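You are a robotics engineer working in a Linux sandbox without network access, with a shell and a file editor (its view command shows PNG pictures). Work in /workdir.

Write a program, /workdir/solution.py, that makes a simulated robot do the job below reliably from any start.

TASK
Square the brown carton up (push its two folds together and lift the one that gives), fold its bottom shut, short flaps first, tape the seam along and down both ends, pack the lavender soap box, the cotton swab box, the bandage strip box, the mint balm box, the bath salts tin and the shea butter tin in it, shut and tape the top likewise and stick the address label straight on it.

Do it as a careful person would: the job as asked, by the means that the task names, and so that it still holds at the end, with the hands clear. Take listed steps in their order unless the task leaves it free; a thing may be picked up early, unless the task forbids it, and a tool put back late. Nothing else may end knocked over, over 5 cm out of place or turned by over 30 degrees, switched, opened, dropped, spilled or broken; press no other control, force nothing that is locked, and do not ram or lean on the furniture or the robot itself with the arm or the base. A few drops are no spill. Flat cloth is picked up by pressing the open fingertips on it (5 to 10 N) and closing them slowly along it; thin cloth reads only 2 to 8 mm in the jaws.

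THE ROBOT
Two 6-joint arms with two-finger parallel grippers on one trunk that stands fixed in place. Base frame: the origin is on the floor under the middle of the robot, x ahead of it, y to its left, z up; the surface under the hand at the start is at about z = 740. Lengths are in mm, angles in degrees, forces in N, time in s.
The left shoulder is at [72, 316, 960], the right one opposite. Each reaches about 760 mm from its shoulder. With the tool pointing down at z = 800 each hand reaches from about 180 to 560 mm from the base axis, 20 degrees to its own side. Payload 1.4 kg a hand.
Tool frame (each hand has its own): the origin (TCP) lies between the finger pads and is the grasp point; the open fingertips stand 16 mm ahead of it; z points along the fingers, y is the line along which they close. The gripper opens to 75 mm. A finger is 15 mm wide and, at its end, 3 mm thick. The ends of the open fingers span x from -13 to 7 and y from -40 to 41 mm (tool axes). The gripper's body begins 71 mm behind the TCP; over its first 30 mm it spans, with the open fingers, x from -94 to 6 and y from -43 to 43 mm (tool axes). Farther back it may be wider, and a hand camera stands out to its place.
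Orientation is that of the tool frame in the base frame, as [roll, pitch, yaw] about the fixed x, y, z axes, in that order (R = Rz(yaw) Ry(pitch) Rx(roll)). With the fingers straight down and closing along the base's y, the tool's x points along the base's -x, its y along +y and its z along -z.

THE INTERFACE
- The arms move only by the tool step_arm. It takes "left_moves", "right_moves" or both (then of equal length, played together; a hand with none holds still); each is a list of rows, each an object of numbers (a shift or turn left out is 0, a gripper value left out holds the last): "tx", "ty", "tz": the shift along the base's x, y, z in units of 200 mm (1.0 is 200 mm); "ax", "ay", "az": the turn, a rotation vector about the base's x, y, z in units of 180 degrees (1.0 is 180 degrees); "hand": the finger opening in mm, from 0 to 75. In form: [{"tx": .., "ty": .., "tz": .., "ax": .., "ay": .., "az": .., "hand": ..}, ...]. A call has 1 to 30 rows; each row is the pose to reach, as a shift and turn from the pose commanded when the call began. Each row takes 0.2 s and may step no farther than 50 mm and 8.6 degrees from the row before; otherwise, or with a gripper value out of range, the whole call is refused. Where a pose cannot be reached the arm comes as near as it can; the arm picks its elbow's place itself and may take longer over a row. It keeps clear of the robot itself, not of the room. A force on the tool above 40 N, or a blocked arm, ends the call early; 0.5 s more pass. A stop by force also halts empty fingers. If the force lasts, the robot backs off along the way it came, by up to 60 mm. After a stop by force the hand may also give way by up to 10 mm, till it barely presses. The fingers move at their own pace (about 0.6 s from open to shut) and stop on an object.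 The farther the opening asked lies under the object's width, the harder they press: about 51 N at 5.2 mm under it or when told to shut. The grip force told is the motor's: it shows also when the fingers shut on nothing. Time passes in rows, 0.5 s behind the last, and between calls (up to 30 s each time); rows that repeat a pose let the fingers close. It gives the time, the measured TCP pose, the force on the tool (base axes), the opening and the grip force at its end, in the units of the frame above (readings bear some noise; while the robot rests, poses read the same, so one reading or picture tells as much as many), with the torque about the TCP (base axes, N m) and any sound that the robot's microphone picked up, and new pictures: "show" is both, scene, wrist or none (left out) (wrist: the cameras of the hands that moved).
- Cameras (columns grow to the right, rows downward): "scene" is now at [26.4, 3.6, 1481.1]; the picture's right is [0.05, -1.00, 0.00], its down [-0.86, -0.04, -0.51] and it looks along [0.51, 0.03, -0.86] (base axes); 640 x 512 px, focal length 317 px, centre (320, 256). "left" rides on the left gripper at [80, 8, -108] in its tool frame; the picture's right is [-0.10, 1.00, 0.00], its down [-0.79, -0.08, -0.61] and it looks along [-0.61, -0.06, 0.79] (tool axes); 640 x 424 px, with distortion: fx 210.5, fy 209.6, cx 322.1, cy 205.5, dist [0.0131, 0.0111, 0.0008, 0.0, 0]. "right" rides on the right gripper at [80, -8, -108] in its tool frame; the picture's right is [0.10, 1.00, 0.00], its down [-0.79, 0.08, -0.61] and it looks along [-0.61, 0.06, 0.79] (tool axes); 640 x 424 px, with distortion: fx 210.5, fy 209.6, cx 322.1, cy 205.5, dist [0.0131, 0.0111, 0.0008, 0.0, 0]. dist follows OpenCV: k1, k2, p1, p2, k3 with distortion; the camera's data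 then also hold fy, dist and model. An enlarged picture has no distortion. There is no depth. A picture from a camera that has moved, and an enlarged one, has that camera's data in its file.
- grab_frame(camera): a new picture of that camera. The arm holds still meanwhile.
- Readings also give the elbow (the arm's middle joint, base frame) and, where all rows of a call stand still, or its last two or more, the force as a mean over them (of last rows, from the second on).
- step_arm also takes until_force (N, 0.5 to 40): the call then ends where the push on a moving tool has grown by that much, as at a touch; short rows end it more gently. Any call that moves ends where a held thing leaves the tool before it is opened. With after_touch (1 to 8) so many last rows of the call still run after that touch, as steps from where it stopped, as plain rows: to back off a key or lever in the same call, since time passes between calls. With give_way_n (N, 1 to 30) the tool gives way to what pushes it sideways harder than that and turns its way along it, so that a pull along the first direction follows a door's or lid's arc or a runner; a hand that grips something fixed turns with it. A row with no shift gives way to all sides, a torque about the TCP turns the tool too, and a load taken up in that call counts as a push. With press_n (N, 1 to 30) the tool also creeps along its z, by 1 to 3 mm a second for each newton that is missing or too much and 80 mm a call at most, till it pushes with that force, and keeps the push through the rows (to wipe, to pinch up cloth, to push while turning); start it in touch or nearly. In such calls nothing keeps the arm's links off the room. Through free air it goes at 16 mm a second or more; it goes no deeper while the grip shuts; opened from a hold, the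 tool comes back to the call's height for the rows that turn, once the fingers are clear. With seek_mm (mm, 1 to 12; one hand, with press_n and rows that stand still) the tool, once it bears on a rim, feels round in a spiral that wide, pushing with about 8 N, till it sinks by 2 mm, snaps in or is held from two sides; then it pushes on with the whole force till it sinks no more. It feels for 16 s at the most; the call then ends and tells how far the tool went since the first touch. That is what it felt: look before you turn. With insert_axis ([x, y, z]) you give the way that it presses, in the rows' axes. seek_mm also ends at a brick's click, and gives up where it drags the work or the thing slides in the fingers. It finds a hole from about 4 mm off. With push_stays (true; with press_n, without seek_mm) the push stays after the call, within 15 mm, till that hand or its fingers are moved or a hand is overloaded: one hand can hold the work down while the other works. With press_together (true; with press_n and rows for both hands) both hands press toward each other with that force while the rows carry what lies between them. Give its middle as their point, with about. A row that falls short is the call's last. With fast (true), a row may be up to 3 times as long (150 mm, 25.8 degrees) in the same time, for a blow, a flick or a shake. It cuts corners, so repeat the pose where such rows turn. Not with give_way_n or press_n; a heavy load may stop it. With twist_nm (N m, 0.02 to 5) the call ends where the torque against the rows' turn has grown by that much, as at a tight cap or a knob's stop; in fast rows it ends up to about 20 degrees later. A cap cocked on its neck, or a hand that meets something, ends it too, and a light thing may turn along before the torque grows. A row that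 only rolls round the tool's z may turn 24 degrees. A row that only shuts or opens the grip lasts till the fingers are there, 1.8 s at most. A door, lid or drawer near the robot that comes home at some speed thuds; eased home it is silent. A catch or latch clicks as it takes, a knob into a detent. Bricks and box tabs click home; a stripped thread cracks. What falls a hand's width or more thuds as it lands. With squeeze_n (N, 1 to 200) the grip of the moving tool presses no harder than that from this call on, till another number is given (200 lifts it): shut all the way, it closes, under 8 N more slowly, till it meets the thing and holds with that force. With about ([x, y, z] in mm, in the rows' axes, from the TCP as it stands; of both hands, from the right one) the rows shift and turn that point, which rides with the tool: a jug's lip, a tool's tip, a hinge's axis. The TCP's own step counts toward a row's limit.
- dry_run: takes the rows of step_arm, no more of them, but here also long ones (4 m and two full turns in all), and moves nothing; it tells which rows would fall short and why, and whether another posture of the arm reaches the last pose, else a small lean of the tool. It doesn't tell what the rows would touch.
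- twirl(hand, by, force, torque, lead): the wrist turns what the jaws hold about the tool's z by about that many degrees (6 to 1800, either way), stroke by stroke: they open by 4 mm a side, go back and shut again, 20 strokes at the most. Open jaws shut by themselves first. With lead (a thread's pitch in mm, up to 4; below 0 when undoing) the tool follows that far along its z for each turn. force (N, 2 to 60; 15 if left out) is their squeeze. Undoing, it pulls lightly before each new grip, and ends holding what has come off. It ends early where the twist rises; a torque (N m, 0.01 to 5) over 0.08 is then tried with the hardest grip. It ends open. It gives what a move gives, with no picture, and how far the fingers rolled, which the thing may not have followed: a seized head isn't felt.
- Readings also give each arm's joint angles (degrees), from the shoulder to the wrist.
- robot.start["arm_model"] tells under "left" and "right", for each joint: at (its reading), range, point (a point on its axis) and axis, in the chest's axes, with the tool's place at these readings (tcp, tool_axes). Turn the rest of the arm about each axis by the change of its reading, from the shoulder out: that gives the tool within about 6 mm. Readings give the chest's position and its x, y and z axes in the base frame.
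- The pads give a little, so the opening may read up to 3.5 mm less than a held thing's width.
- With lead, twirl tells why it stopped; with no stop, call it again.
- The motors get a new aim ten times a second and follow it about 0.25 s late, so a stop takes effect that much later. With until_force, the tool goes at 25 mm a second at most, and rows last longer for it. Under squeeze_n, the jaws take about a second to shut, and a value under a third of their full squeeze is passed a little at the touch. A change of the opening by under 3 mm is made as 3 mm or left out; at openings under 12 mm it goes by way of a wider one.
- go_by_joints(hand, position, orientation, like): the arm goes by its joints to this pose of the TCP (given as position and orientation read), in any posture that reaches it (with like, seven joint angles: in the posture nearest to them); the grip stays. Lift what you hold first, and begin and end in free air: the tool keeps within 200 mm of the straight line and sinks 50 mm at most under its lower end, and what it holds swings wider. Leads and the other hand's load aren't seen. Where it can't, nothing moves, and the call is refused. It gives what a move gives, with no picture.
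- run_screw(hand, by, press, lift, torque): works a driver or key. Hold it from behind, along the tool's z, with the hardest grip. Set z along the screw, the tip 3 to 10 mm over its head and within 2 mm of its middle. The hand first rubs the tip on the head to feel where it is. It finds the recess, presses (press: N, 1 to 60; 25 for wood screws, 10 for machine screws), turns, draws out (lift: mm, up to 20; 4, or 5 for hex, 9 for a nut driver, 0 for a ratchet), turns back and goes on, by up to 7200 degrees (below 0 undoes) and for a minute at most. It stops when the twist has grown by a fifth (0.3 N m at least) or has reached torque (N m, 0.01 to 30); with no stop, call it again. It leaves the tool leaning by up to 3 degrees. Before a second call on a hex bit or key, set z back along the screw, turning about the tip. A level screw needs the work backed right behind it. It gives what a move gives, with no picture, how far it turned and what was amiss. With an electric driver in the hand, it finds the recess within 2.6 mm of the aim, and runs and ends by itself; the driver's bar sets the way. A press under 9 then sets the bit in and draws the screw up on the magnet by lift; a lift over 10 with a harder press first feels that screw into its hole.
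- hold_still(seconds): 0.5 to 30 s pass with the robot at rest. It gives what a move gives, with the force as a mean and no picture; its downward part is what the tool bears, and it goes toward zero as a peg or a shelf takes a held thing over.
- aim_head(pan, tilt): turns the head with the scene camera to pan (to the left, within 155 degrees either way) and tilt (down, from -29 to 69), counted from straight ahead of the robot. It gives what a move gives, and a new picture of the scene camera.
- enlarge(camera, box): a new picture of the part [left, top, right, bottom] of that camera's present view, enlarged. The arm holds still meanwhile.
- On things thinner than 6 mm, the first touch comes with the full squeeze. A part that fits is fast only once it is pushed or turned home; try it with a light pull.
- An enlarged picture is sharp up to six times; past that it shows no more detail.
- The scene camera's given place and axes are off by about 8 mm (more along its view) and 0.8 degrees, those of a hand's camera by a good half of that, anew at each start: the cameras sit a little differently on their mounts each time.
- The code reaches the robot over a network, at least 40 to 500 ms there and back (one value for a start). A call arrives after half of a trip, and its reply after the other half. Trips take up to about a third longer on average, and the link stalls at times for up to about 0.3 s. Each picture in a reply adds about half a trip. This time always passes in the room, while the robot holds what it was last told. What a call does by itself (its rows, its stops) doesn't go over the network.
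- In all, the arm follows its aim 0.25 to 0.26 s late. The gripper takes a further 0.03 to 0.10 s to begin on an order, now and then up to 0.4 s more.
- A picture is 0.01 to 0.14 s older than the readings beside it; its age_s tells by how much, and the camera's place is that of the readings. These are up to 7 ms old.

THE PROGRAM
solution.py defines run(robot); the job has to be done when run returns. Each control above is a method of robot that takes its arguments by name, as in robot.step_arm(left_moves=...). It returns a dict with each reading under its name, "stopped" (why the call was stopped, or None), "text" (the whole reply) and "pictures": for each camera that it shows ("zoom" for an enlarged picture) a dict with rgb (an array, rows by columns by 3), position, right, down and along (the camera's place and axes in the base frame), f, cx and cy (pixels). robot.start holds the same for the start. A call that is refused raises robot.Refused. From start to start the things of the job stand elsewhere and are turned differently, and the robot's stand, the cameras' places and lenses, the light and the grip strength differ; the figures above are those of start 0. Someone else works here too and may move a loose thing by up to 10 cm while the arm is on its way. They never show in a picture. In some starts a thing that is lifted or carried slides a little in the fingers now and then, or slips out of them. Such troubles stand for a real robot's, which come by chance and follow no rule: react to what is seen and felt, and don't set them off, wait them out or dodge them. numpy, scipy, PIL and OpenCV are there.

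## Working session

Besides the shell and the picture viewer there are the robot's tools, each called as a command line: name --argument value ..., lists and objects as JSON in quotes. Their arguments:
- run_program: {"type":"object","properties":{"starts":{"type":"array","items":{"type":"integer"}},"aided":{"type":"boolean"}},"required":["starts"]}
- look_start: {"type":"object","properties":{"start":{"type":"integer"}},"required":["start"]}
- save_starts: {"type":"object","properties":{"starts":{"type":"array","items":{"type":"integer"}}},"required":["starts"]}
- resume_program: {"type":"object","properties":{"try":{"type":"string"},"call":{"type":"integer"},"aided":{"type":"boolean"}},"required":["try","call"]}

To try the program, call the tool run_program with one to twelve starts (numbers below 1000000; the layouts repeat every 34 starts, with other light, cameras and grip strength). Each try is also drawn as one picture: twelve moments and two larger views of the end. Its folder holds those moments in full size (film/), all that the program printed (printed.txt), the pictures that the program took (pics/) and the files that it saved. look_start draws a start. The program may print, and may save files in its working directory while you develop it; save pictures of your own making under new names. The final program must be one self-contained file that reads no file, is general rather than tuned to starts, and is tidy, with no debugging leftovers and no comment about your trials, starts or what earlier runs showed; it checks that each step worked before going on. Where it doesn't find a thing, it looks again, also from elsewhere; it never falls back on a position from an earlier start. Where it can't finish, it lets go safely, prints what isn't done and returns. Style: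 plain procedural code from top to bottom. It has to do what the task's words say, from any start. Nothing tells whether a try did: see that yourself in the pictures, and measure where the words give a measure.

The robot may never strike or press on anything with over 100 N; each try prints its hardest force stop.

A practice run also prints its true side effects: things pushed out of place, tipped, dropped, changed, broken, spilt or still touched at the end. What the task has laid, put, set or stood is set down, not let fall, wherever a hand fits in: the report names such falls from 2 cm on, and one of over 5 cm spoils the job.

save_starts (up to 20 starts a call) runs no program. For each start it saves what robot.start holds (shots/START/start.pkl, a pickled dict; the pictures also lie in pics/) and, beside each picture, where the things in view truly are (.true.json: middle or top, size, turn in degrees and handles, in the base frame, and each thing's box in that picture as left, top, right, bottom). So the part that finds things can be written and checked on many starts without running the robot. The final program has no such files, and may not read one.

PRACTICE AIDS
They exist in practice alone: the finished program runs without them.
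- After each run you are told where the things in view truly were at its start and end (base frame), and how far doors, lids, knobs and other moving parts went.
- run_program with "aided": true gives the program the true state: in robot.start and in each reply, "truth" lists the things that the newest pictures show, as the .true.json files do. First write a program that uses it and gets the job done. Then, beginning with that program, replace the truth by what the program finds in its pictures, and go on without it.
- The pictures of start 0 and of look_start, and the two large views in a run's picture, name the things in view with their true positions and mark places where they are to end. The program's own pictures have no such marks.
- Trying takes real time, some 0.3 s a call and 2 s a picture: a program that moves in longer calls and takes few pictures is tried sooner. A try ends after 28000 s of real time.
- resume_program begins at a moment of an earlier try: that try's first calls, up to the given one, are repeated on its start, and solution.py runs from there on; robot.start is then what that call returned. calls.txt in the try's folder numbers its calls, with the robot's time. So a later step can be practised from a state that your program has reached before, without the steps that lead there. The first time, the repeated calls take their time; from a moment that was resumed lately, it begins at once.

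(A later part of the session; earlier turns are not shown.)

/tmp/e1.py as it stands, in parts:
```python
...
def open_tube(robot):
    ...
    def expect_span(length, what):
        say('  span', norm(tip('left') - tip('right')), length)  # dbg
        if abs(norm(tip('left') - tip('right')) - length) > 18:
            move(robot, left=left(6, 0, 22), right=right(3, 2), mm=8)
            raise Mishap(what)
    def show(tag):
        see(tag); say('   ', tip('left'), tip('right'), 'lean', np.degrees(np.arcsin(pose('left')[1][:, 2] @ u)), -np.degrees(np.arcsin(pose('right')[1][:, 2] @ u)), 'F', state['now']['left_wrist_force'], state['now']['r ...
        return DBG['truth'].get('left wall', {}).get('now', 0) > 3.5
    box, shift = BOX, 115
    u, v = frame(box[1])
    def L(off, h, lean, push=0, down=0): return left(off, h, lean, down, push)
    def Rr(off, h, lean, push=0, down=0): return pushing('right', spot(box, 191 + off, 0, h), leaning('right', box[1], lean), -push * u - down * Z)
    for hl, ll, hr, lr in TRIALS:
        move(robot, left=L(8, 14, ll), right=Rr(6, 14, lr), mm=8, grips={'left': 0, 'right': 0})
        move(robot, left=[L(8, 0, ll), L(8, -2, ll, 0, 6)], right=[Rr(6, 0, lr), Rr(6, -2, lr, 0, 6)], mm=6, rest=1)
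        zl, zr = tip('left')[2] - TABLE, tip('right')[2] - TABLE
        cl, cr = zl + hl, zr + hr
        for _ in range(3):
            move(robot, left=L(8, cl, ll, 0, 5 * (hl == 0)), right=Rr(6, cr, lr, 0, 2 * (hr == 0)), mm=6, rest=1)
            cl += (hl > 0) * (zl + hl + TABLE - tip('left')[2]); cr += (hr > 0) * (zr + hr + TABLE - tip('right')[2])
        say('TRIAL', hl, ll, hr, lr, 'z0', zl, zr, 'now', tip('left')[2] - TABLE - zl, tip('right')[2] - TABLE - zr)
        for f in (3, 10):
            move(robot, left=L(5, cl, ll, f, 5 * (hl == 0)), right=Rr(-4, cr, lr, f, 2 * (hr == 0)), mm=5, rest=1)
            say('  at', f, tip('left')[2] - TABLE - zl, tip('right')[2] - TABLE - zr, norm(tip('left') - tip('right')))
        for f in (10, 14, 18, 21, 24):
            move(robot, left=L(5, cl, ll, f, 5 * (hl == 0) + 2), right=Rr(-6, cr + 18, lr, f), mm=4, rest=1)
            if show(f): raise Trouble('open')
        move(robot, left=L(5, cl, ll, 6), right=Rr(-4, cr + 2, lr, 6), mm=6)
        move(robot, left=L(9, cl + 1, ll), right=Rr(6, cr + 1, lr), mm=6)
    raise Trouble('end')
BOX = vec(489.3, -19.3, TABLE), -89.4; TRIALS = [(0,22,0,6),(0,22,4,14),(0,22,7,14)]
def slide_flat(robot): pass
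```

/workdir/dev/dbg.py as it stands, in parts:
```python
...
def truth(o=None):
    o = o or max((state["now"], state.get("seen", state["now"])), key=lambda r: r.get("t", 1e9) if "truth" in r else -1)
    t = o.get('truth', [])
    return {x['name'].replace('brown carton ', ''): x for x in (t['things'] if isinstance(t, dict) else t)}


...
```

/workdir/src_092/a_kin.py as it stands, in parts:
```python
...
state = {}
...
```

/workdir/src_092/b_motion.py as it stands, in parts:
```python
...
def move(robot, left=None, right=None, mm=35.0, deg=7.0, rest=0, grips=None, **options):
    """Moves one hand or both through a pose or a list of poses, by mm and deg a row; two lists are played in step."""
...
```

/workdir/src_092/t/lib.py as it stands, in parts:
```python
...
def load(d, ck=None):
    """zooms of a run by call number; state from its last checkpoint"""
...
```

```bash
cd /workdir; cat src/a_kin.py src/b_motion.py; cat src/t/s.sh
```

```text
"""Squares up a flat carton, shuts and tapes its bottom, packs six toiletries, shuts and tapes its top and labels it."""
from itertools import permutations, product

import cv2
import numpy as np
from scipy.optimize import least_squares
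from scipy.spatial.transform import Rotation

TABLE = 740.0
X, Y, Z = np.eye(3)
SIDE = {'left': 1.0, 'right': -1.0}
state = {}


class Trouble(Exception):
    """A step that has not worked and cannot be put right."""


class Mishap(Trouble):
    """Something has slipped, moved or got in the way, and the step may be tried again."""


# ---------------------------------------------------------------- geometry

def vec(*a):
    return np.array(a, float)


def norm(v):
    return float(np.linalg.norm(v))


def unit(v):
    return v / norm(v)


def cs(deg):
    return np.cos(np.radians(deg)), np.sin(np.radians(deg))


def wrapped(deg, period=360):
    return (deg + period / 2) % period - period / 2


def bearing(v):
    return np.degrees(np.arctan2(v[1], v[0]))


def level(p, z):
    return vec(p[0], p[1], z)


def from_rotvec(deg):
    return cv2.Rodrigues(np.radians(deg))[0]


def rotvec(R):
    return np.degrees(Rotation.from_matrix(R).as_rotvec())


def rot(axis, deg):
    return from_rotvec(unit(axis) * deg)


def frame(yaw):
    """The long axis (u, to the right) and the short axis (v, away) of a thing that is turned by yaw."""
    c, s = cs(yaw)
    return vec(c, s, 0), vec(-s, c, 0)


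def spot(box, along=0.0, across=0.0, height=0.0):
    """A point given in the axes of a box, which is a place and a yaw."""
    u, v = frame(box[1])
    return box[0] + along * u + across * v + height * Z


def partway(a, b, t):
    return a[0] + (b[0] - a[0]) * t, a[1] + (b[1] - a[1]) * t


def close_to(a, b, mm, deg):
    return norm((a[0] - b[0])[:2]) < mm and abs(wrapped(a[1] - b[1], 180)) < deg


def tool_axes(z, x):
    """The tool's orientation with the fingers along z and the camera's side toward x."""
    z = unit(z)
    x = unit(x - z * (x @ z))
    return np.column_stack([x, np.cross(z, x), z])


def slant(lean, yaw):
    """Fingers that lean from straight down toward the bearing yaw, the camera behind them."""
    d = frame(yaw)[0]
    return tool_axes(cs(lean)[1] * d - cs(lean)[0] * Z, -cs(lean)[0] * d - cs(lean)[1] * Z)


def up(target, h):
    return target[0] + h * Z, target[1]


def between(a, b, t):
    return a[0] + (b[0] - a[0]) * t, from_rotvec(rotvec(b[1] @ a[1].T) * t) @ a[1]


# ---------------------------------------------------------------- the arms

LO, HI = vec(-148, -88, 2, -88, 2, -118), vec(173, 118, 175, 88, 178, 118)
SHOULDER_OUT, UPPER, FORE, FORE_OFF, WRIST, HAND = 20.0, 264.0, 245.0, 60.0, 73.7, vec(43.5, 0, 166.5)
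STIFFNESS = vec(200, 350, 225, 14, 12, 10)
FINGERTIP = vec(0, 0, 16)
DOWN = slant(0, 0)
PARK = {hand: (vec(200, 520 * s, 1020), DOWN) for hand, s in SIDE.items()}
# An arm's errors: six joint offsets, the shift and the turn of its base, and the sag of its wrist.
AS_READ = np.zeros(13)


def arm_base(hand, errors):
    """The readings are true for a hand that points down, so the base makes up for the offset of the wrist's pitch."""
    return vec(60 + 4.1 * errors[3], 300 * SIDE[hand], 960) + errors[6:9], from_rotvec(errors[9:12])


def chain(hand, q, errors=None):
    """Shoulder, elbow, the two wrist joints, TCP and tool axes for six motor angles."""
    errors = state['errors'][hand] if errors is None else errors
    s, (base, R) = SIDE[hand], arm_base(hand, errors)
    q = q + errors[:6]
    R = R @ rot(Z, -s * q[0])
    shoulder = base + R @ vec(SHOULDER_OUT, 0, 0)
    R = R @ rot(Y, q[1])
    elbow = shoulder + R @ vec(0, 0, UPPER)
    R = R @ rot(Y, q[2])
    wrist = elbow + R @ vec(-FORE_OFF, 0, FORE)
    R = R @ rot(Y, q[3] + errors[12] * cs(q[1:4].sum())[1])
    heel = wrist + R @ vec(0, 0, WRIST)
    R = R @ rot(X, -s * (q[4] - 90)) @ rot(Z, -s * q[5])
    return shoulder, elbow, wrist, heel, heel + R @ HAND, R


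def solve_arm(hand, target, errors=None):
    """The motor angles for a TCP pose, and the least distance to a joint limit in degrees (below 0: out of reach)."""
    errors = state['errors'][hand] if errors is None else errors
    s, (base, B) = SIDE[hand], arm_base(hand, errors)
    w = (target[0] - target[1] @ HAND - base) @ B
    A = rot(Z, -bearing(w)) @ B.T @ target[1]
    side = -np.degrees(np.arcsin(np.clip(A[1, 2], -1, 1)))
    pitch = wrapped(np.degrees(np.arctan2(A[0, 2], A[2, 2])) - 135) + 135
    roll = bearing(((rot(Y, pitch) @ rot(X, side)).T @ A)[:, 0])
    r, h = np.hypot(w[0], w[1]) - SHOULDER_OUT - WRIST * cs(pitch)[1], w[2] - WRIST * cs(pitch)[0]
    fore, reach = np.hypot(FORE, FORE_OFF), np.hypot(r, h)
    bend = np.arccos(np.clip((reach ** 2 - UPPER ** 2 - fore ** 2) / (2 * UPPER * fore), -1, 1))
    q2 = np.degrees(np.arctan2(r, h) - np.arctan2(fore * np.sin(bend), UPPER + fore * np.cos(bend)))
    q3 = np.degrees(bend + np.arctan2(FORE_OFF, FORE))
    q4 = pitch - errors[12] * cs(pitch)[1] - q2 - q3
    q = vec(-s * bearing(w), q2, q3, q4, 90 - s * side, -s * roll) - errors[:6]
    return q, min(np.min(q - LO), np.min(HI - q), (UPPER + fore - 6 - reach) / 1.5)


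def margin(hand, target):
    return solve_arm(hand, target)[1]


def eased(hand, target, spare=1.5):
    """The pose with the least change of the tool's roll and lean that the arm can reach."""
    (p, R), (q, room) = target, solve_arm(hand, target)
    if room >= spare:
        return target
    R = R @ rot(Z, SIDE[hand] * (q[5] - np.clip(q[5], LO[5] + spare + 1, HI[5] - spare - 1)))
    axis = np.cross(p - arm_base(hand, AS_READ)[0], Z)
    for lean in np.arange(0, 70, 0.5):
        for sign in (1, -1):
            if margin(hand, (p, rot(axis, sign * lean) @ R)) >= spare:
                return p, rot(axis, sign * lean) @ R
    return target


def braced(hand, target, loads):
    """The command that brings the soft arm onto the target under loads, given as (place, force on the tool)."""
    p, R = eased(hand, target)
    q = solve_arm(hand, (p, R))[0]
    moved = [chain(hand, q + 0.01 * e)[4:] for e in np.eye(6)]
    p, R = chain(hand, q)[4:]
    work = [sum(f @ (a + B @ R.T @ (place - p) - place) for place, f in loads) for a, B in moved]
    torque = np.array(work) / np.radians(0.01) / 1000
    return chain(hand, q - np.degrees(torque / STIFFNESS))[4:]


def tip_pose(place, R, point=FINGERTIP):
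    return place - R @ point, R


def pushing(hand, place, R, push):
    """The command with which the fingertips stay at a place and push with the given force."""
    return braced(hand, tip_pose(place, eased(hand, tip_pose(place, R))[1]), [(place, -push)])


# ---------------------------------------------------------------- moving

def motor_angles(hand):
    now = state['now']
    R = Rotation.from_euler('xyz', now[hand + '_orientation'], degrees=True).as_matrix()
    return solve_arm(hand, (vec(*now[hand + '_position']), R), AS_READ)[0]


def pose(hand):
    """Where the TCP truly is."""
    return chain(hand, motor_angles(hand))[4:]


def aim(hand):
    """Where the TCP was last told to be."""
    return chain(hand, state['aim'][hand])[4:]


def tip(hand):
    p, R = pose(hand)
    return p + R @ FINGERTIP


def gap(hand):
    return float(state['now'][hand + '_finger_gap'])


def begin(robot):
    state.update(now=robot.start, errors={hand: AS_READ for hand in SIDE}, camera_error=np.zeros(6), heard='', doubted=(Z, 0))
    state['aim'] = {hand: motor_angles(hand) for hand in SIDE}


def wait(robot, seconds):
    state['now'] = robot.hold_still(seconds=seconds)


def play(robot, rows, grips=None, **options):
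    """Sends true poses, a list for each hand, in calls of 30 rows at most."""
    angles = {hand: [solve_arm(hand, target)[0] for target in poses] for hand, poses in rows.items()}
    for first in range(0, len(next(iter(rows.values()))), 30):
        moves = {}
        for hand in rows:
            p0, R0 = chain(hand, state['aim'][hand], AS_READ)[4:]
            moves[hand + '_moves'] = []
            for q in angles[hand][first:first + 30]:
                p, R = chain(hand, q, AS_READ)[4:]
                row = dict(zip(('tx', 'ty', 'tz', 'ax', 'ay', 'az'), np.r_[(p - p0) / 200, rotvec(R @ R0.T) / 180].tolist()))
                if grips and hand in grips:
                    row['hand'] = float(np.clip(grips[hand], 0, 75))
                moves[hand + '_moves'].append(row)
        now = state['now'] = robot.step_arm(**moves, **options)
        state['heard'] += str(now.get('heard', ''))
        cut_short = now['stopped'] or next((key for key in now if 'out of reach' in key), None)
        for hand in rows:
            state['aim'][hand] = motor_angles(hand) if cut_short else angles[hand][first:first + 30][-1]
        called(now, cut_short)  # dbg
        if now['stopped']:
            raise Mishap(now['stopped'])
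        if cut_short:
            return


def round_by_wrist(hand, a, b):
    """Eight poses from a to b. A wide turn goes the way that the wrist's joints allow."""
    qa, qb = solve_arm(hand, a)[0], solve_arm(hand, b)[0]
    if norm(rotvec(b[1] @ a[1].T)) < 50 and abs(qa[5] - qb[5]) < 90:
        return [between(a, b, t) for t in np.arange(1, 9) / 8]
    return [(a[0] + (b[0] - a[0]) * t, chain(hand, qa + (qb - qa) * t)[5]) for t in np.arange(1, 8) / 8] + [b]


def steps(a, b, mm, deg):
    return max(norm(b[0] - a[0]) / mm, norm(rotvec(b[1] @ a[1].T)) / deg, 1e-3)


def move(robot, left=None, right=None, mm=35.0, deg=7.0, rest=0, grips=None, **options):
    """Moves one hand or both through a pose or a list of poses, by mm and deg a row; two lists are played in step."""
    ways = {hand: [aim(hand)] + [eased(hand, target) for target in (way if isinstance(way, list) else [way])]
            for hand, way in (('left', left), ('right', right)) if way is not None}
    count = max(len(way) for way in ways.values())
    for hand, way in ways.items():
        way += way[-1:] * (count - len(way))
        ways[hand] = way[:1] + [target for a, b in zip(way, way[1:]) for target in round_by_wrist(hand, a, b)]
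    legs = 8 * (count - 1)
    length = np.cumsum([0] + [max(steps(way[i], way[i + 1], mm, deg) for way in ways.values()) for i in range(legs)])
    rows = {hand: [aim(hand)] for hand in ways}
    for u in np.interp(np.linspace(0, length[-1], int(np.ceil(length[-1])) + 1)[1:], length, np.arange(legs + 1)):
        i = min(int(u), legs - 1)
        ends = {hand: (rows[hand][-1], eased(hand, between(way[i], way[i + 1], u - i), 1.0)) for hand, way in ways.items()}
        parts = int(np.ceil(max(steps(a, b, 47, 8.1) for a, b in ends.values())))
        for hand, (a, b) in ends.items():
            rows[hand] += [between(a, b, (k + 1) / parts) for k in range(parts)]
    play(robot, {hand: poses[1:] + poses[-1:] * rest for hand, poses in rows.items()}, grips, **options)


def move_both(robot, pose_of, way, **options):
    """Moves both hands through the poses that pose_of(hand, *w) gives for each w of the way."""
    move(robot, **{hand: [pose_of(hand, *w) for w in way] for hand in SIDE}, **options)


def grip(robot, hand, opening, **options):
    play(robot, {hand: [aim(hand)] * 2}, {hand: opening}, **options)


def pinch_flap(robot, squeeze):
    grip(robot, 'left', 0, squeeze_n=squeeze)
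    if not 1 < gap('left') < 9:
        raise Mishap('the fingers have missed the flap')


def lag(hand, most=45.0):
    """The shift and turn by which the command leads the hand."""
    (p, R), (pa, Ra) = pose(hand), aim(hand)
    k = most / max(most, norm(pa - p))
    return k * (pa - p), k * rotvec(Ra @ R.T)


def shifted(target, bias):
    return target[0] + bias[0], from_rotvec(bias[1]) @ target[1]


def lead(robot, most=45.0, left=None, right=None, **options):
    """Moves like move(), the command leading by as much as the hand has lagged so far."""
    ways = {hand: [shifted(eased(hand, target), lag(hand, most)) for target in (way if isinstance(way, list) else [way])]
            for hand, way in (('left', left), ('right', right)) if way is not None}
    move(robot, **ways, **options)


def bear_down(robot, hand, place, R, force):
    """Presses the fingertips on a level face; gives their place as felt."""
    for _ in range(2):
        move(robot, **{hand: pushing(hand, place, R, -force * Z)}, mm=7, rest=1)
        place = level(place, tip(hand)[2])
    return place


def park(robot, *hands):
    """Takes the hands up and out of the head camera's way."""
    move(robot, **{hand: [up(aim(hand), max(0, 1020 - aim(hand)[0][2])), PARK[hand]] for hand in hands or SIDE}, mm=45, deg=8)


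for d in /workdir/runs/$1*; do echo "=== $d"; grep -E "MISHAP|STOPPED|span|!! s|tape \[|lifting|drawing|drawn|#[0-9]+ label \[" $d/log.txt | cut -c1-150; done
```

```bash
cd /workdir; ls runs | tail -40; sed -n 1,70p runs/100_start143/log.txt | cut -c1-260
```

```text
087_start21
087_start28
087_start5
087_start6
090_start106
090_start108
090_start110
090_start116
090_start117
090_start12
090_start121
090_start126
090_start133
090_start138
090_start139
090_start17
091_start106
092_start106
092_start108
092_start110
092_start121
092_start126
092_start139
093_start126
094_start126
095_start126
096_start126
097_start126
098_start126
099_start126
100_start126
100_start138
100_start143
100_start145
100_start146
100_start147
100_start148
100_start149
101_start143
102_start143
#0 == stage 0 calibrating t=0
#52 errors [7.1 -4.4 -22.7 0.4 0 -0.1] [-0.5 1 0.1 -2 -1.7 1.2 1.6 5.3 -2.9 -0 -1.5 0 0.7] [0.3 0.9 0.1 -1 1 2.6 1 -1.2 -2.9 -0 -1.3 0 0.7] [558.8 299.4 1158.9] 27 [8 11] 21
#53 == stage 1 finding the things t=96
#55   saw address label [529.9 -447.9] -90.0 score 0.91 err [-0.1 0.1] 0.0
#56   saw address label [529.9 -447.9] -90.0 score 0.86 err [-0.1 0.1] 0.0
#57   saw red tape gun [504.1 -321.3] -1.2 score 0.71 1.00
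#58   saw lavender soap box [576.9 445.6] 87.7 score 0.76 err [-1.1 1.6] -0.3
#59   saw cotton swab box [572.8 336] 87.2 score 0.75 err [-1.2 2] -0.8
#60   saw bandage strip box [491.9 448.5] 87.5 score 0.79 err [-1.1 1.5] -0.5
#61   saw mint balm box [487.8 338.7] 88.1 score 0.77 err [-1.2 1.7] 0.1
#62   saw bath salts tin [410.5 449.7] 0.0 score 0.62 err [-2.5 -0.3] -88.0
#63   saw shea butter tin [406.8 340.6] 0.0 score 0.70 err [-2.2 0.6] -88.0
#64   saw flat [510.3 -16.4] -96.0 score 1.08 err [3.3 1.2] 0.0
#65 == stage 2 squaring the carton up t=111
#68 dragged  | l p[464 77 763] e[16 -5 9] a[-3 -4 1] F[4 5 9] g0 | r p[465 -122 763] e[9 11 11] a[4 -1 -1] F[6 -1 9] g0
#68 [-0.9 0.8 -2.3 0.5 0.1 -1.7]
#69 [-4.5 1.1 -1.8 -0.6 -0.3 -1.2]
#69 dragged  | l p[461 77 763] e[11 -4 7] a[-2 -3 0] F[-0 1 5] g0 | r p[464 -122 764] e[9 11 10] a[4 -1 -1] F[4 2 6] g0
#72   saw flat [489.3 -19.3] -89.4 score 1.07 err [2.3 0.7] 0.6
#74 down  | l p[486 185 753] e[-1 -5 7] a[-2 0 0] F[5 1 8] g0 | r p[491 -220 754] e[-0 -1 6] a[-0 -0 0] F[0 -0 8] g0
#74 -0.67
#76 squeezed  | l p[486 180 755] e[-1 17 -2] a[4 0 -0] F[4 9 6] g0 | r p[492 -192 756] e[-1 -25 1] a[-6 0 1] F[-5 -10 2] g0
#76   span 366.89 370
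#77 squeezed  | l p[485 175 756] e[1 56 -22] a[15 -2 -1] F[5 25 6] g0 | r p[490 -186 756] e[-3 -75 -7] a[-19 -0 3] F[9 -23 3] g0
#77   span 354.57 356
#78 9  | l p[485 175 756] e[1 56 -22] a[15 -2 -1] F[4 25 5] g0 | r p[489 -184 777] e[-5 -75 -10] a[-19 0 3] F[1 -25 1] g0
#79 68  | l p[486 184 754] e[-1 11 1] a[2 -0 -1] F[3 7 6] g0 | r p[485 -162 881] e[-5 -63 -7] a[-16 0 2] F[-4 -24 7] g0
#79   span 360.77 310
#80 MISHAP the carton tilts but does not open
#86   saw flat [487 -10.4] -88.9 score 1.10 0.73 err [1.7 0.6] 0.1
#86 c[484 66 742] y-89.0 t0 
#89 dragged  | l p[462 78 763] e[-6 -2 8] a[-2 2 -0] F[-4 5 7] g0 | r p[466 -122 763] e[0 13 12] a[4 1 -1] F[-0 3 8] g0
#89 [-3.2 1.9 -2.1 1.3 -0.4 -1.7]
#90 [0.3 0.8 -1.7 -0.5 -1.1 -1.1]
#90 dragged  | l p[465 77 763] e[-6 -1 6] a[-1 2 -0] F[-1 2 6] g0 | r p[464 -123 764] e[-0 11 11] a[4 1 -1] F[3 2 7] g0
#93   saw flat [490 -18.5] -90.8 score 1.08 err [1.3 1.5] 0.2
#95 down  | l p[492 186 753] e[-1 -4 8] a[-2 0 0] F[3 0 8] g0 | r p[488 -219 754] e[0 -1 6] a[-0 0 0] F[-1 0 8] g0
#95 -0.64
#97 squeezed  | l p[491 182 754] e[-1 18 -2] a[4 -0 -0] F[-4 9 7] g0 | r p[489 -190 756] e[-2 -24 1] a[-6 0 1] F[1 -8 1] g0
#97   span 367.08 370
#98 squeezed  | l p[491 176 755] e[3 58 -22] a[16 -2 -1] F[2 27 7] g0 | r p[488 -183 756] e[-5 -73 -8] a[-19 0 3] F[3 -25 2] g0
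#98   span 353.99 356
#99 9  | l p[491 176 755] e[3 58 -22] a[16 -3 -1] F[3 26 6] g0 | r p[487 -183 778] e[-5 -74 -10] a[-19 0 3] F[-1 -26 0] g0
#100 68  | l p[492 188 754] e[-1 15 1] a[3 -0 -1] F[-4 8 7] g0 | r p[482 -159 879] e[-7 -61 -9] a[-16 0 2] F[-4 -22 6] g0
#100   span 361.57 310
#101 MISHAP the carton tilts but does not open
#107   saw flat [489.1 -21.1] -90.7 score 1.10 0.72 err [2.4 0.9] 0.3
#107 c[488 55 742] y-91.0 t0 
#109 down  | l p[491 184 753] e[-1 -4 8] a[-2 0 0] F[3 1 8] g0 | r p[486 -221 754] e[-1 -1 6] a[-0 0 0] F[-3 -1 8] g0
#109 -0.65
#111 squeezed  | l p[490 179 754] e[-1 18 -2] a[4 -0 -0] F[4 9 6] g0 | r p[487 -193 755] e[-3 -24 1] a[-6 1 1] F[-4 -11 2] g0
#111   span 366.92 370
#112 squeezed  | l p[489 173 756] e[2 57 -22] a[16 -2 -1] F[4 26 6] g0 | r p[486 -186 757] e[-6 -74 -7] a[-19 1 3] F[-6 -27 1] g0
#112   span 354.13 356
#113 9  | l p[489 173 756] e[2 57 -22] a[16 -2 -1] F[4 26 7] g0 | r p[486 -185 777] e[-6 -74 -10] a[-19 1 3] F[0 -25 -1] g0
#114 68  | l p[490 183 754] e[-1 12 1] a[3 -0 -1] F[4 7 8] g0 | r p[483 -165 877] e[-6 -64 -11] a[-16 0 2] F[-0 -24 6] g0
#114   span 360.88 310
#115 MISHAP the carton tilts but does not open
#121   saw flat [487.2 -11.7] -90.7 score 1.12 0.77 err [1.5 1.3] 0.3
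#121 c[487 64 742] y-91.0 t0 
#124 dragged  | l p[462 79 763] e[-4 -1 8] a[-1 1 0] F[-1 3 8] g0 | r p[464 -122 763] e[-4 13 12] a[4 2 -0] F[-2 3 7] g0
#124 [-2.8 3.2 -2.2 -0.9 -0.1 -1.7]
#125 [-1.9 1.3 -1.9 -0.4 -1.3 -1.4]
#125 dragged  | l p[463 77 763] e[-6 0 6] a[-1 1 0] F[-4 3 6] g0 | r p[465 -123 764] e[-5 11 11] a[4 2 -1] F[-2 2 6] g0
#128   saw flat [490.2 -18.5] -90.8 score 1.09 err [2.5 1.5] 0.2
#130 down  | l p[492 187 753] e[-1 -3 8] a[-2 0 0] F[-5 0 8] g0 | r p[487 -219 754] e[-0 -0 6] a[-0 -0 0] F[3 1 9] g0
#130 -0.53
#132 squeezed  | l p[492 182 755] e[-1 19 -2] a[4 -0 -0] F[-0 10 5] g0 | r p[490 -190 756] e[-2 -24 1] a[-6 0 1] F[-4 -10 1] g0
#132   span 367.10 370
#133 squeezed  | l p[491 176 755] e[3 58 -22] a[16 -2 -1] F[-1 27 6] g0 | r p[485 -183 756] e[-8 -73 -8] a[-19 1 3] F[6 -23 2] g0
```

```bash
cd /workdir; python3 - <<'E'
s=open('/tmp/trial.py').read()
s=s.replace("    for hl, ll, hr, lr in TRIALS:\n","    move(robot, left=[L(8, h, 22) for h in (120, 20)], right=[Rr(10, h, 6) for h in (120, 20)], grips={'left': 0, 'right': 0})\n    for hl, ll, hr, lr in TRIALS:\n")
open('/tmp/trial.py','w').write(s)
E
(cat /tmp/trial.py; echo "BOX = vec(489.3, -19.3, TABLE), -89.4; TRIALS = [(0,22,0,6),(0,22,4,14),(0,22,7,14)]") > /tmp/e1.py; python3 src/mk.py last=2 from=100_start143:2 /tmp/e1.py; sed -n 68,76p runs/100_start143/calls.txt | cut -c1-150; python3 - <<'E'
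import pickle
T=pickle.load(open('/workdir/runs/100_start143/truth.pkl','rb'))
for k,v in T[72].items():
    if 'wall' in k or 'carton' in k or 'flap' in k: print(k,v)
E
```

```text
resume 100_start143 call 65
68 119.3 s step_arm
69 120.5 s step_arm
70 122.7 s step_arm
71 126.9 s step_arm
72 127.2 s enlarge
73 136.7 s step_arm
74 139.0 s step_arm
75 141.3 s step_arm
76 143.3 s step_arm
brown carton {'name': 'brown carton', 'centre': [487.0, 57.0, 742.0], 'size': [220.0, 96.0, 4.0], 'yaw': -90.0, 'tilt': 0, 'foot_top_z': [740.0, 743.0]}
```

resume_program --try "100_start143" --call 72 --aided true

```text
start 143: the program ran to its end; ended at 151 s after 15 calls; force stops 0; side effects: care carton is still touched; care carton right is still touched; care carton back is still touched; picture: runs/103_start143/film.png
truly, at the start (base frame, mm): brown carton middle [515.0, 59.0, 742.0], turned -96.0 degrees; lavender soap box middle [578.0, 444.0, 763.0], turned -92.0 degrees; brown carton inside top [473.0, 63.0, 818.0], turned -96.0 degrees; cotton swab box middle [574.0, 334.0, 764.0], turned -92.0 degrees; bandage strip box middle [493.0, 447.0, 762.0], turned -92.0 degrees; mint balm box middle [489.0, 337.0, 766.0], turned -92.0 degrees; bath salts tin middle [413.0, 450.0, 773.0], turned -92.0 degrees; shea butter tin middle [409.0, 340.0, 766.0], turned -92.0 degrees; address label middle [530.0, -448.0, 824.0], turned -90.0 degrees; brown carton back bottom flap middle [414.0, -82.0, 751.0], turned to 0.0 degrees (shut 90.0, open 0.0); brown carton right bottom flap middle [414.0, -117.0, 744.0], turned to -0.0 degrees (shut 90.0, open 0.0); brown carton front bottom flap middle [429.0, 68.0, 742.0], turned to 0.0 degrees (shut 90.0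, open 0.0); brown carton left bottom flap middle [437.0, 102.0, 748.0], turned to 0.0 degrees (shut 90.0, open 0.0); brown carton back wall middle [500.0, -90.0, 751.0], turned to 178.0 degrees (shut 90.0, open 0.0); brown carton left wall middle [519.0, 94.0, 748.0], turned to 2.0 degrees (shut 90.0, open 0.0); brown carton back top flap middle [586.0, -99.0, 751.0], turned to 0.0 degrees (shut 90.0, open 0.0)
truly, at the end (base frame, mm): brown carton middle [485.0, 61.0, 742.0], turned -89.0 degrees; lavender soap box middle [578.0, 444.0, 763.0], turned -92.0 degrees; brown carton inside top [443.0, 60.0, 819.0], turned -89.0 degrees; cotton swab box middle [574.0, 334.0, 764.0], turned -92.0 degrees; bandage strip box middle [493.0, 447.0, 762.0], turned -92.0 degrees; mint balm box middle [489.0, 337.0, 766.0], turned -92.0 degrees; bath salts tin middle [413.0, 450.0, 773.0], turned -92.0 degrees; shea butter tin middle [409.0, 340.0, 766.0], turned -92.0 degrees; brown carton left wall middle [484.0, 97.0, 758.0], turned to 9.3 degrees (shut 90.0, open 0.0); brown carton right wall middle [488.0, -124.0, 754.0], turned to 9.3 degrees (shut 90.0, open 0.0); brown carton left top flap middle [566.0, 99.0, 758.0], turned to -0.0 degrees (shut 90.0, open 0.0); brown carton back wall middle [488.0, -87.0, 770.0], turned to 170.7 degrees (shut 90.0, open 0.0); brown carton left bottom flap middle [402.0, 95.0, 758.0], turned to 0.0 degrees (shut 90.0, open 0.0); brown carton right bottom flap middle [406.0, -125.0, 754.0], turned to -0.0 degrees (shut 90.0, open 0.0); red tape gun middle [503.0, -322.0, 778.0], turned 0.0 degrees; brown carton back top flap middle [574.0, -86.0, 770.0], turned to -0.0 degrees (shut 90.0, open 0.0)
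truly, parts that move: brown carton back bottom flap turns from 90 (shut) to 0 (open) degrees: 0 at the start, 0 to 0 on the way, 0 at the end; brown carton right bottom flap turns from 90 (shut) to 0 (open) degrees: -0 at the start, -0 to -0 on the way, -0 at the end; brown carton front bottom flap turns from 90 (shut) to 0 (open) degrees: 0 at the start, 0 to 0 on the way, 0 at the end; brown carton left bottom flap turns from 90 (shut) to 0 (open) degrees: 0 at the start, 0 to 0 on the way, 0 at the end; brown carton back wall turns from 90 (shut) to 0 (open) degrees: 178 at the start, 170.7 to 178 on the way, 170.7 at the end; brown carton left wall turns from 90 (shut) to 0 (open) degrees: 2 at the start, 2 to 9.3 on the way, 9.3 at the end; brown carton back top flap turns from 90 (shut) to 0 (open) degrees: 0 at the start, 0 to 0 on the way, -0 at the end; brown carton left top flap turns from 90 (shut) to 0 (open) degrees: 0 at the start, 0 to 0 on the way, -0 at the end
Stopped at squaring the carton up: open. Not done: squaring the carton up, standing it bottom up, folding the bottom shut, taping the bottom, turning it upright, packing, bringing it back, folding the top shut, taping the top, putting the tape gun back, sticking the label on.
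```

```bash
cd /workdir; cat runs/103_start143/log.txt | cut -c1-230; python3 - <<'E'
import pickle
T=pickle.load(open('/workdir/runs/100_start143/truth.pkl','rb'))
for c in (72,):
  for k,v in T[c].items(): print(k,v)
for c in sorted(T):
    if 'left wall' in T[c]: print(c, T[c]['left wall']); break
E
```

```text
#65 == stage 2 squaring the carton up t=127
#71 TRIAL 0 22 0 6 z0 -0.46 -1.13 now 0.42 1.29
#72   at 3 0.84 2.70 369.80
#73   at 10 1.41 4.00 363.25
#75 10 c[485 60 747] y-89.0 t2 lw=2 ltf=0 lbf=0 rbf=-0 btf=0
#75     [484.6 167.9 740.4] [493.6 -194.9 758.3] lean 19.81 7.31 F [2.2 9.6 3] [1.3 -11.3 -1]
#77 14 c[485 61 747] y-89.0 t3 lw=2 ltf=0 lbf=0 rbf=-0 btf=0
#77     [484.5 166.8 740.8] [493.7 -192.6 760.2] lean 19.75 7.53 F [6.2 13.9 2.7] [7.5 -15.3 -0.1]
#79 18 c[485 61 742] y-89.0 t0 lw=9 ltf=-0 lbf=0 rbf=-0 btf=-0
#79     [484.1 165.4 741.3] [493.3 -190 760.9] lean 19.95 7.73 F [5.2 19.5 1.7] [4.2 -17.7 1.1]
#79 STOPPED open
#80 END c[485 61 742] y-89.0 t0 lw=9 ltf=-0 lbf=0 rbf=-0 btf=-0
#80 END [530 -448 824] y-90.0 t0 [503 -322 778] y0.0 t0
brown carton {'name': 'brown carton', 'centre': [487.0, 57.0, 742.0], 'size': [220.0, 96.0, 4.0], 'yaw': -90.0, 'tilt': 0, 'foot_top_z': [740.0, 743.0]}
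lavender soap box {'name': 'lavender soap box', 'centre': [578.0, 444.0, 763.0], 'size': [75.0, 50.0, 28.0], 'yaw': -92.0, 'tilt': 0, 'foot_top_z': [749.0, 777.0]}
inside {'name': 'brown carton inside', 'top': [445.0, 56.0, 818.0], 'size': [208.0, 138.0], 'yaw': -90.0}
cotton swab box {'name': 'cotton swab box', 'centre': [574.0, 334.0, 764.0], 'size': [75.0, 50.0, 30.0], 'yaw': -92.0, 'tilt': 0, 'foot_top_z': [749.0, 779.0]}
bandage strip box {'name': 'bandage strip box', 'centre': [493.0, 447.0, 762.0], 'size': [70.0, 45.0, 26.0], 'yaw': -92.0, 'tilt': 0, 'foot_top_z': [749.0, 775.0]}
mint balm box {'name': 'mint balm box', 'centre': [489.0, 337.0, 766.0], 'size': [70.0, 40.0, 34.0], 'yaw': -92.0, 'tilt': 0, 'foot_top_z': [749.0, 783.0]}
bath salts tin {'name': 'bath salts tin', 'centre': [413.0, 450.0, 773.0], 'size': [46.0, 46.0, 48.0], 'yaw': -92.0, 'tilt': 0, 'foot_top_z': [749.0, 797.0]}
shea butter tin {'name': 'shea butter tin', 'centre': [409.0, 340.0, 766.0], 'size': [50.0, 50.0, 34.0], 'yaw': -92.0, 'tilt': 0, 'foot_top_z': [749.0, 783.0]}
address label {'name': 'address label', 'centre': [530.0, -448.0, 824.0], 'size': [76.0, 114.0, 0.0], 'yaw': -90.0, 'tilt': 0, 'foot_top_z': [823.0, 825.0]}
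toiletries work board {'name': 'toiletries work board', 'centre': [486.0, 393.0, 744.0], 'size': [220.0, 260.0, 9.0], 'yaw': -92.0, 'tilt': 0, 'foot_top_z': [740.0, 749.0]}
packing work board {'name': 'packing work board', 'centre': [505.0, -385.0, 744.0], 'size': [250.0, 320.0, 9.0], 'yaw': -90.0, 'tilt': 0, 'foot_top_z': [740.0, 749.0]}
label feeder {'name': 'label feeder', 'centre': [556.0, -448.0, 786.0], 'size': [120.0, 118.0, 75.0], 'yaw': -90.0, 'tilt': 0, 'foot_top_z': [749.0, 824.0]}
4 {'name': 'brown carton left wall', 'centre': [519.0, 94.0, 748.0], 'moves': 'turns', 'axis': [-0.99, 0.1, 0.0], 'pivot': [511.0, 19.0, 749.0], 'now': 2.0, 'shut_open': [90.0, 0.0]}
```

```bash
cd /workdir; python3 - <<'E'
s=open('/tmp/trial.py').read()
s=s.replace("    box, shift = BOX, 115\n","    slide_flat(robot)\n    box, shift = state['carton'], 115\n").replace("(10, 14, 18, 21, 24)","(10, 13, 16, 19, 22, 25)")
open('/tmp/trial2.py','w').write(s)
E
(cat /tmp/trial2.py; echo "DBG['blind']=1; TRIALS = [(0,22,0,6),(2,22,0,6),(0,22,4,14),(2,22,7,14)]") > /tmp/e1.py; python3 src/mk.py last=2 /tmp/e1.py
```

```text
(no output)
```

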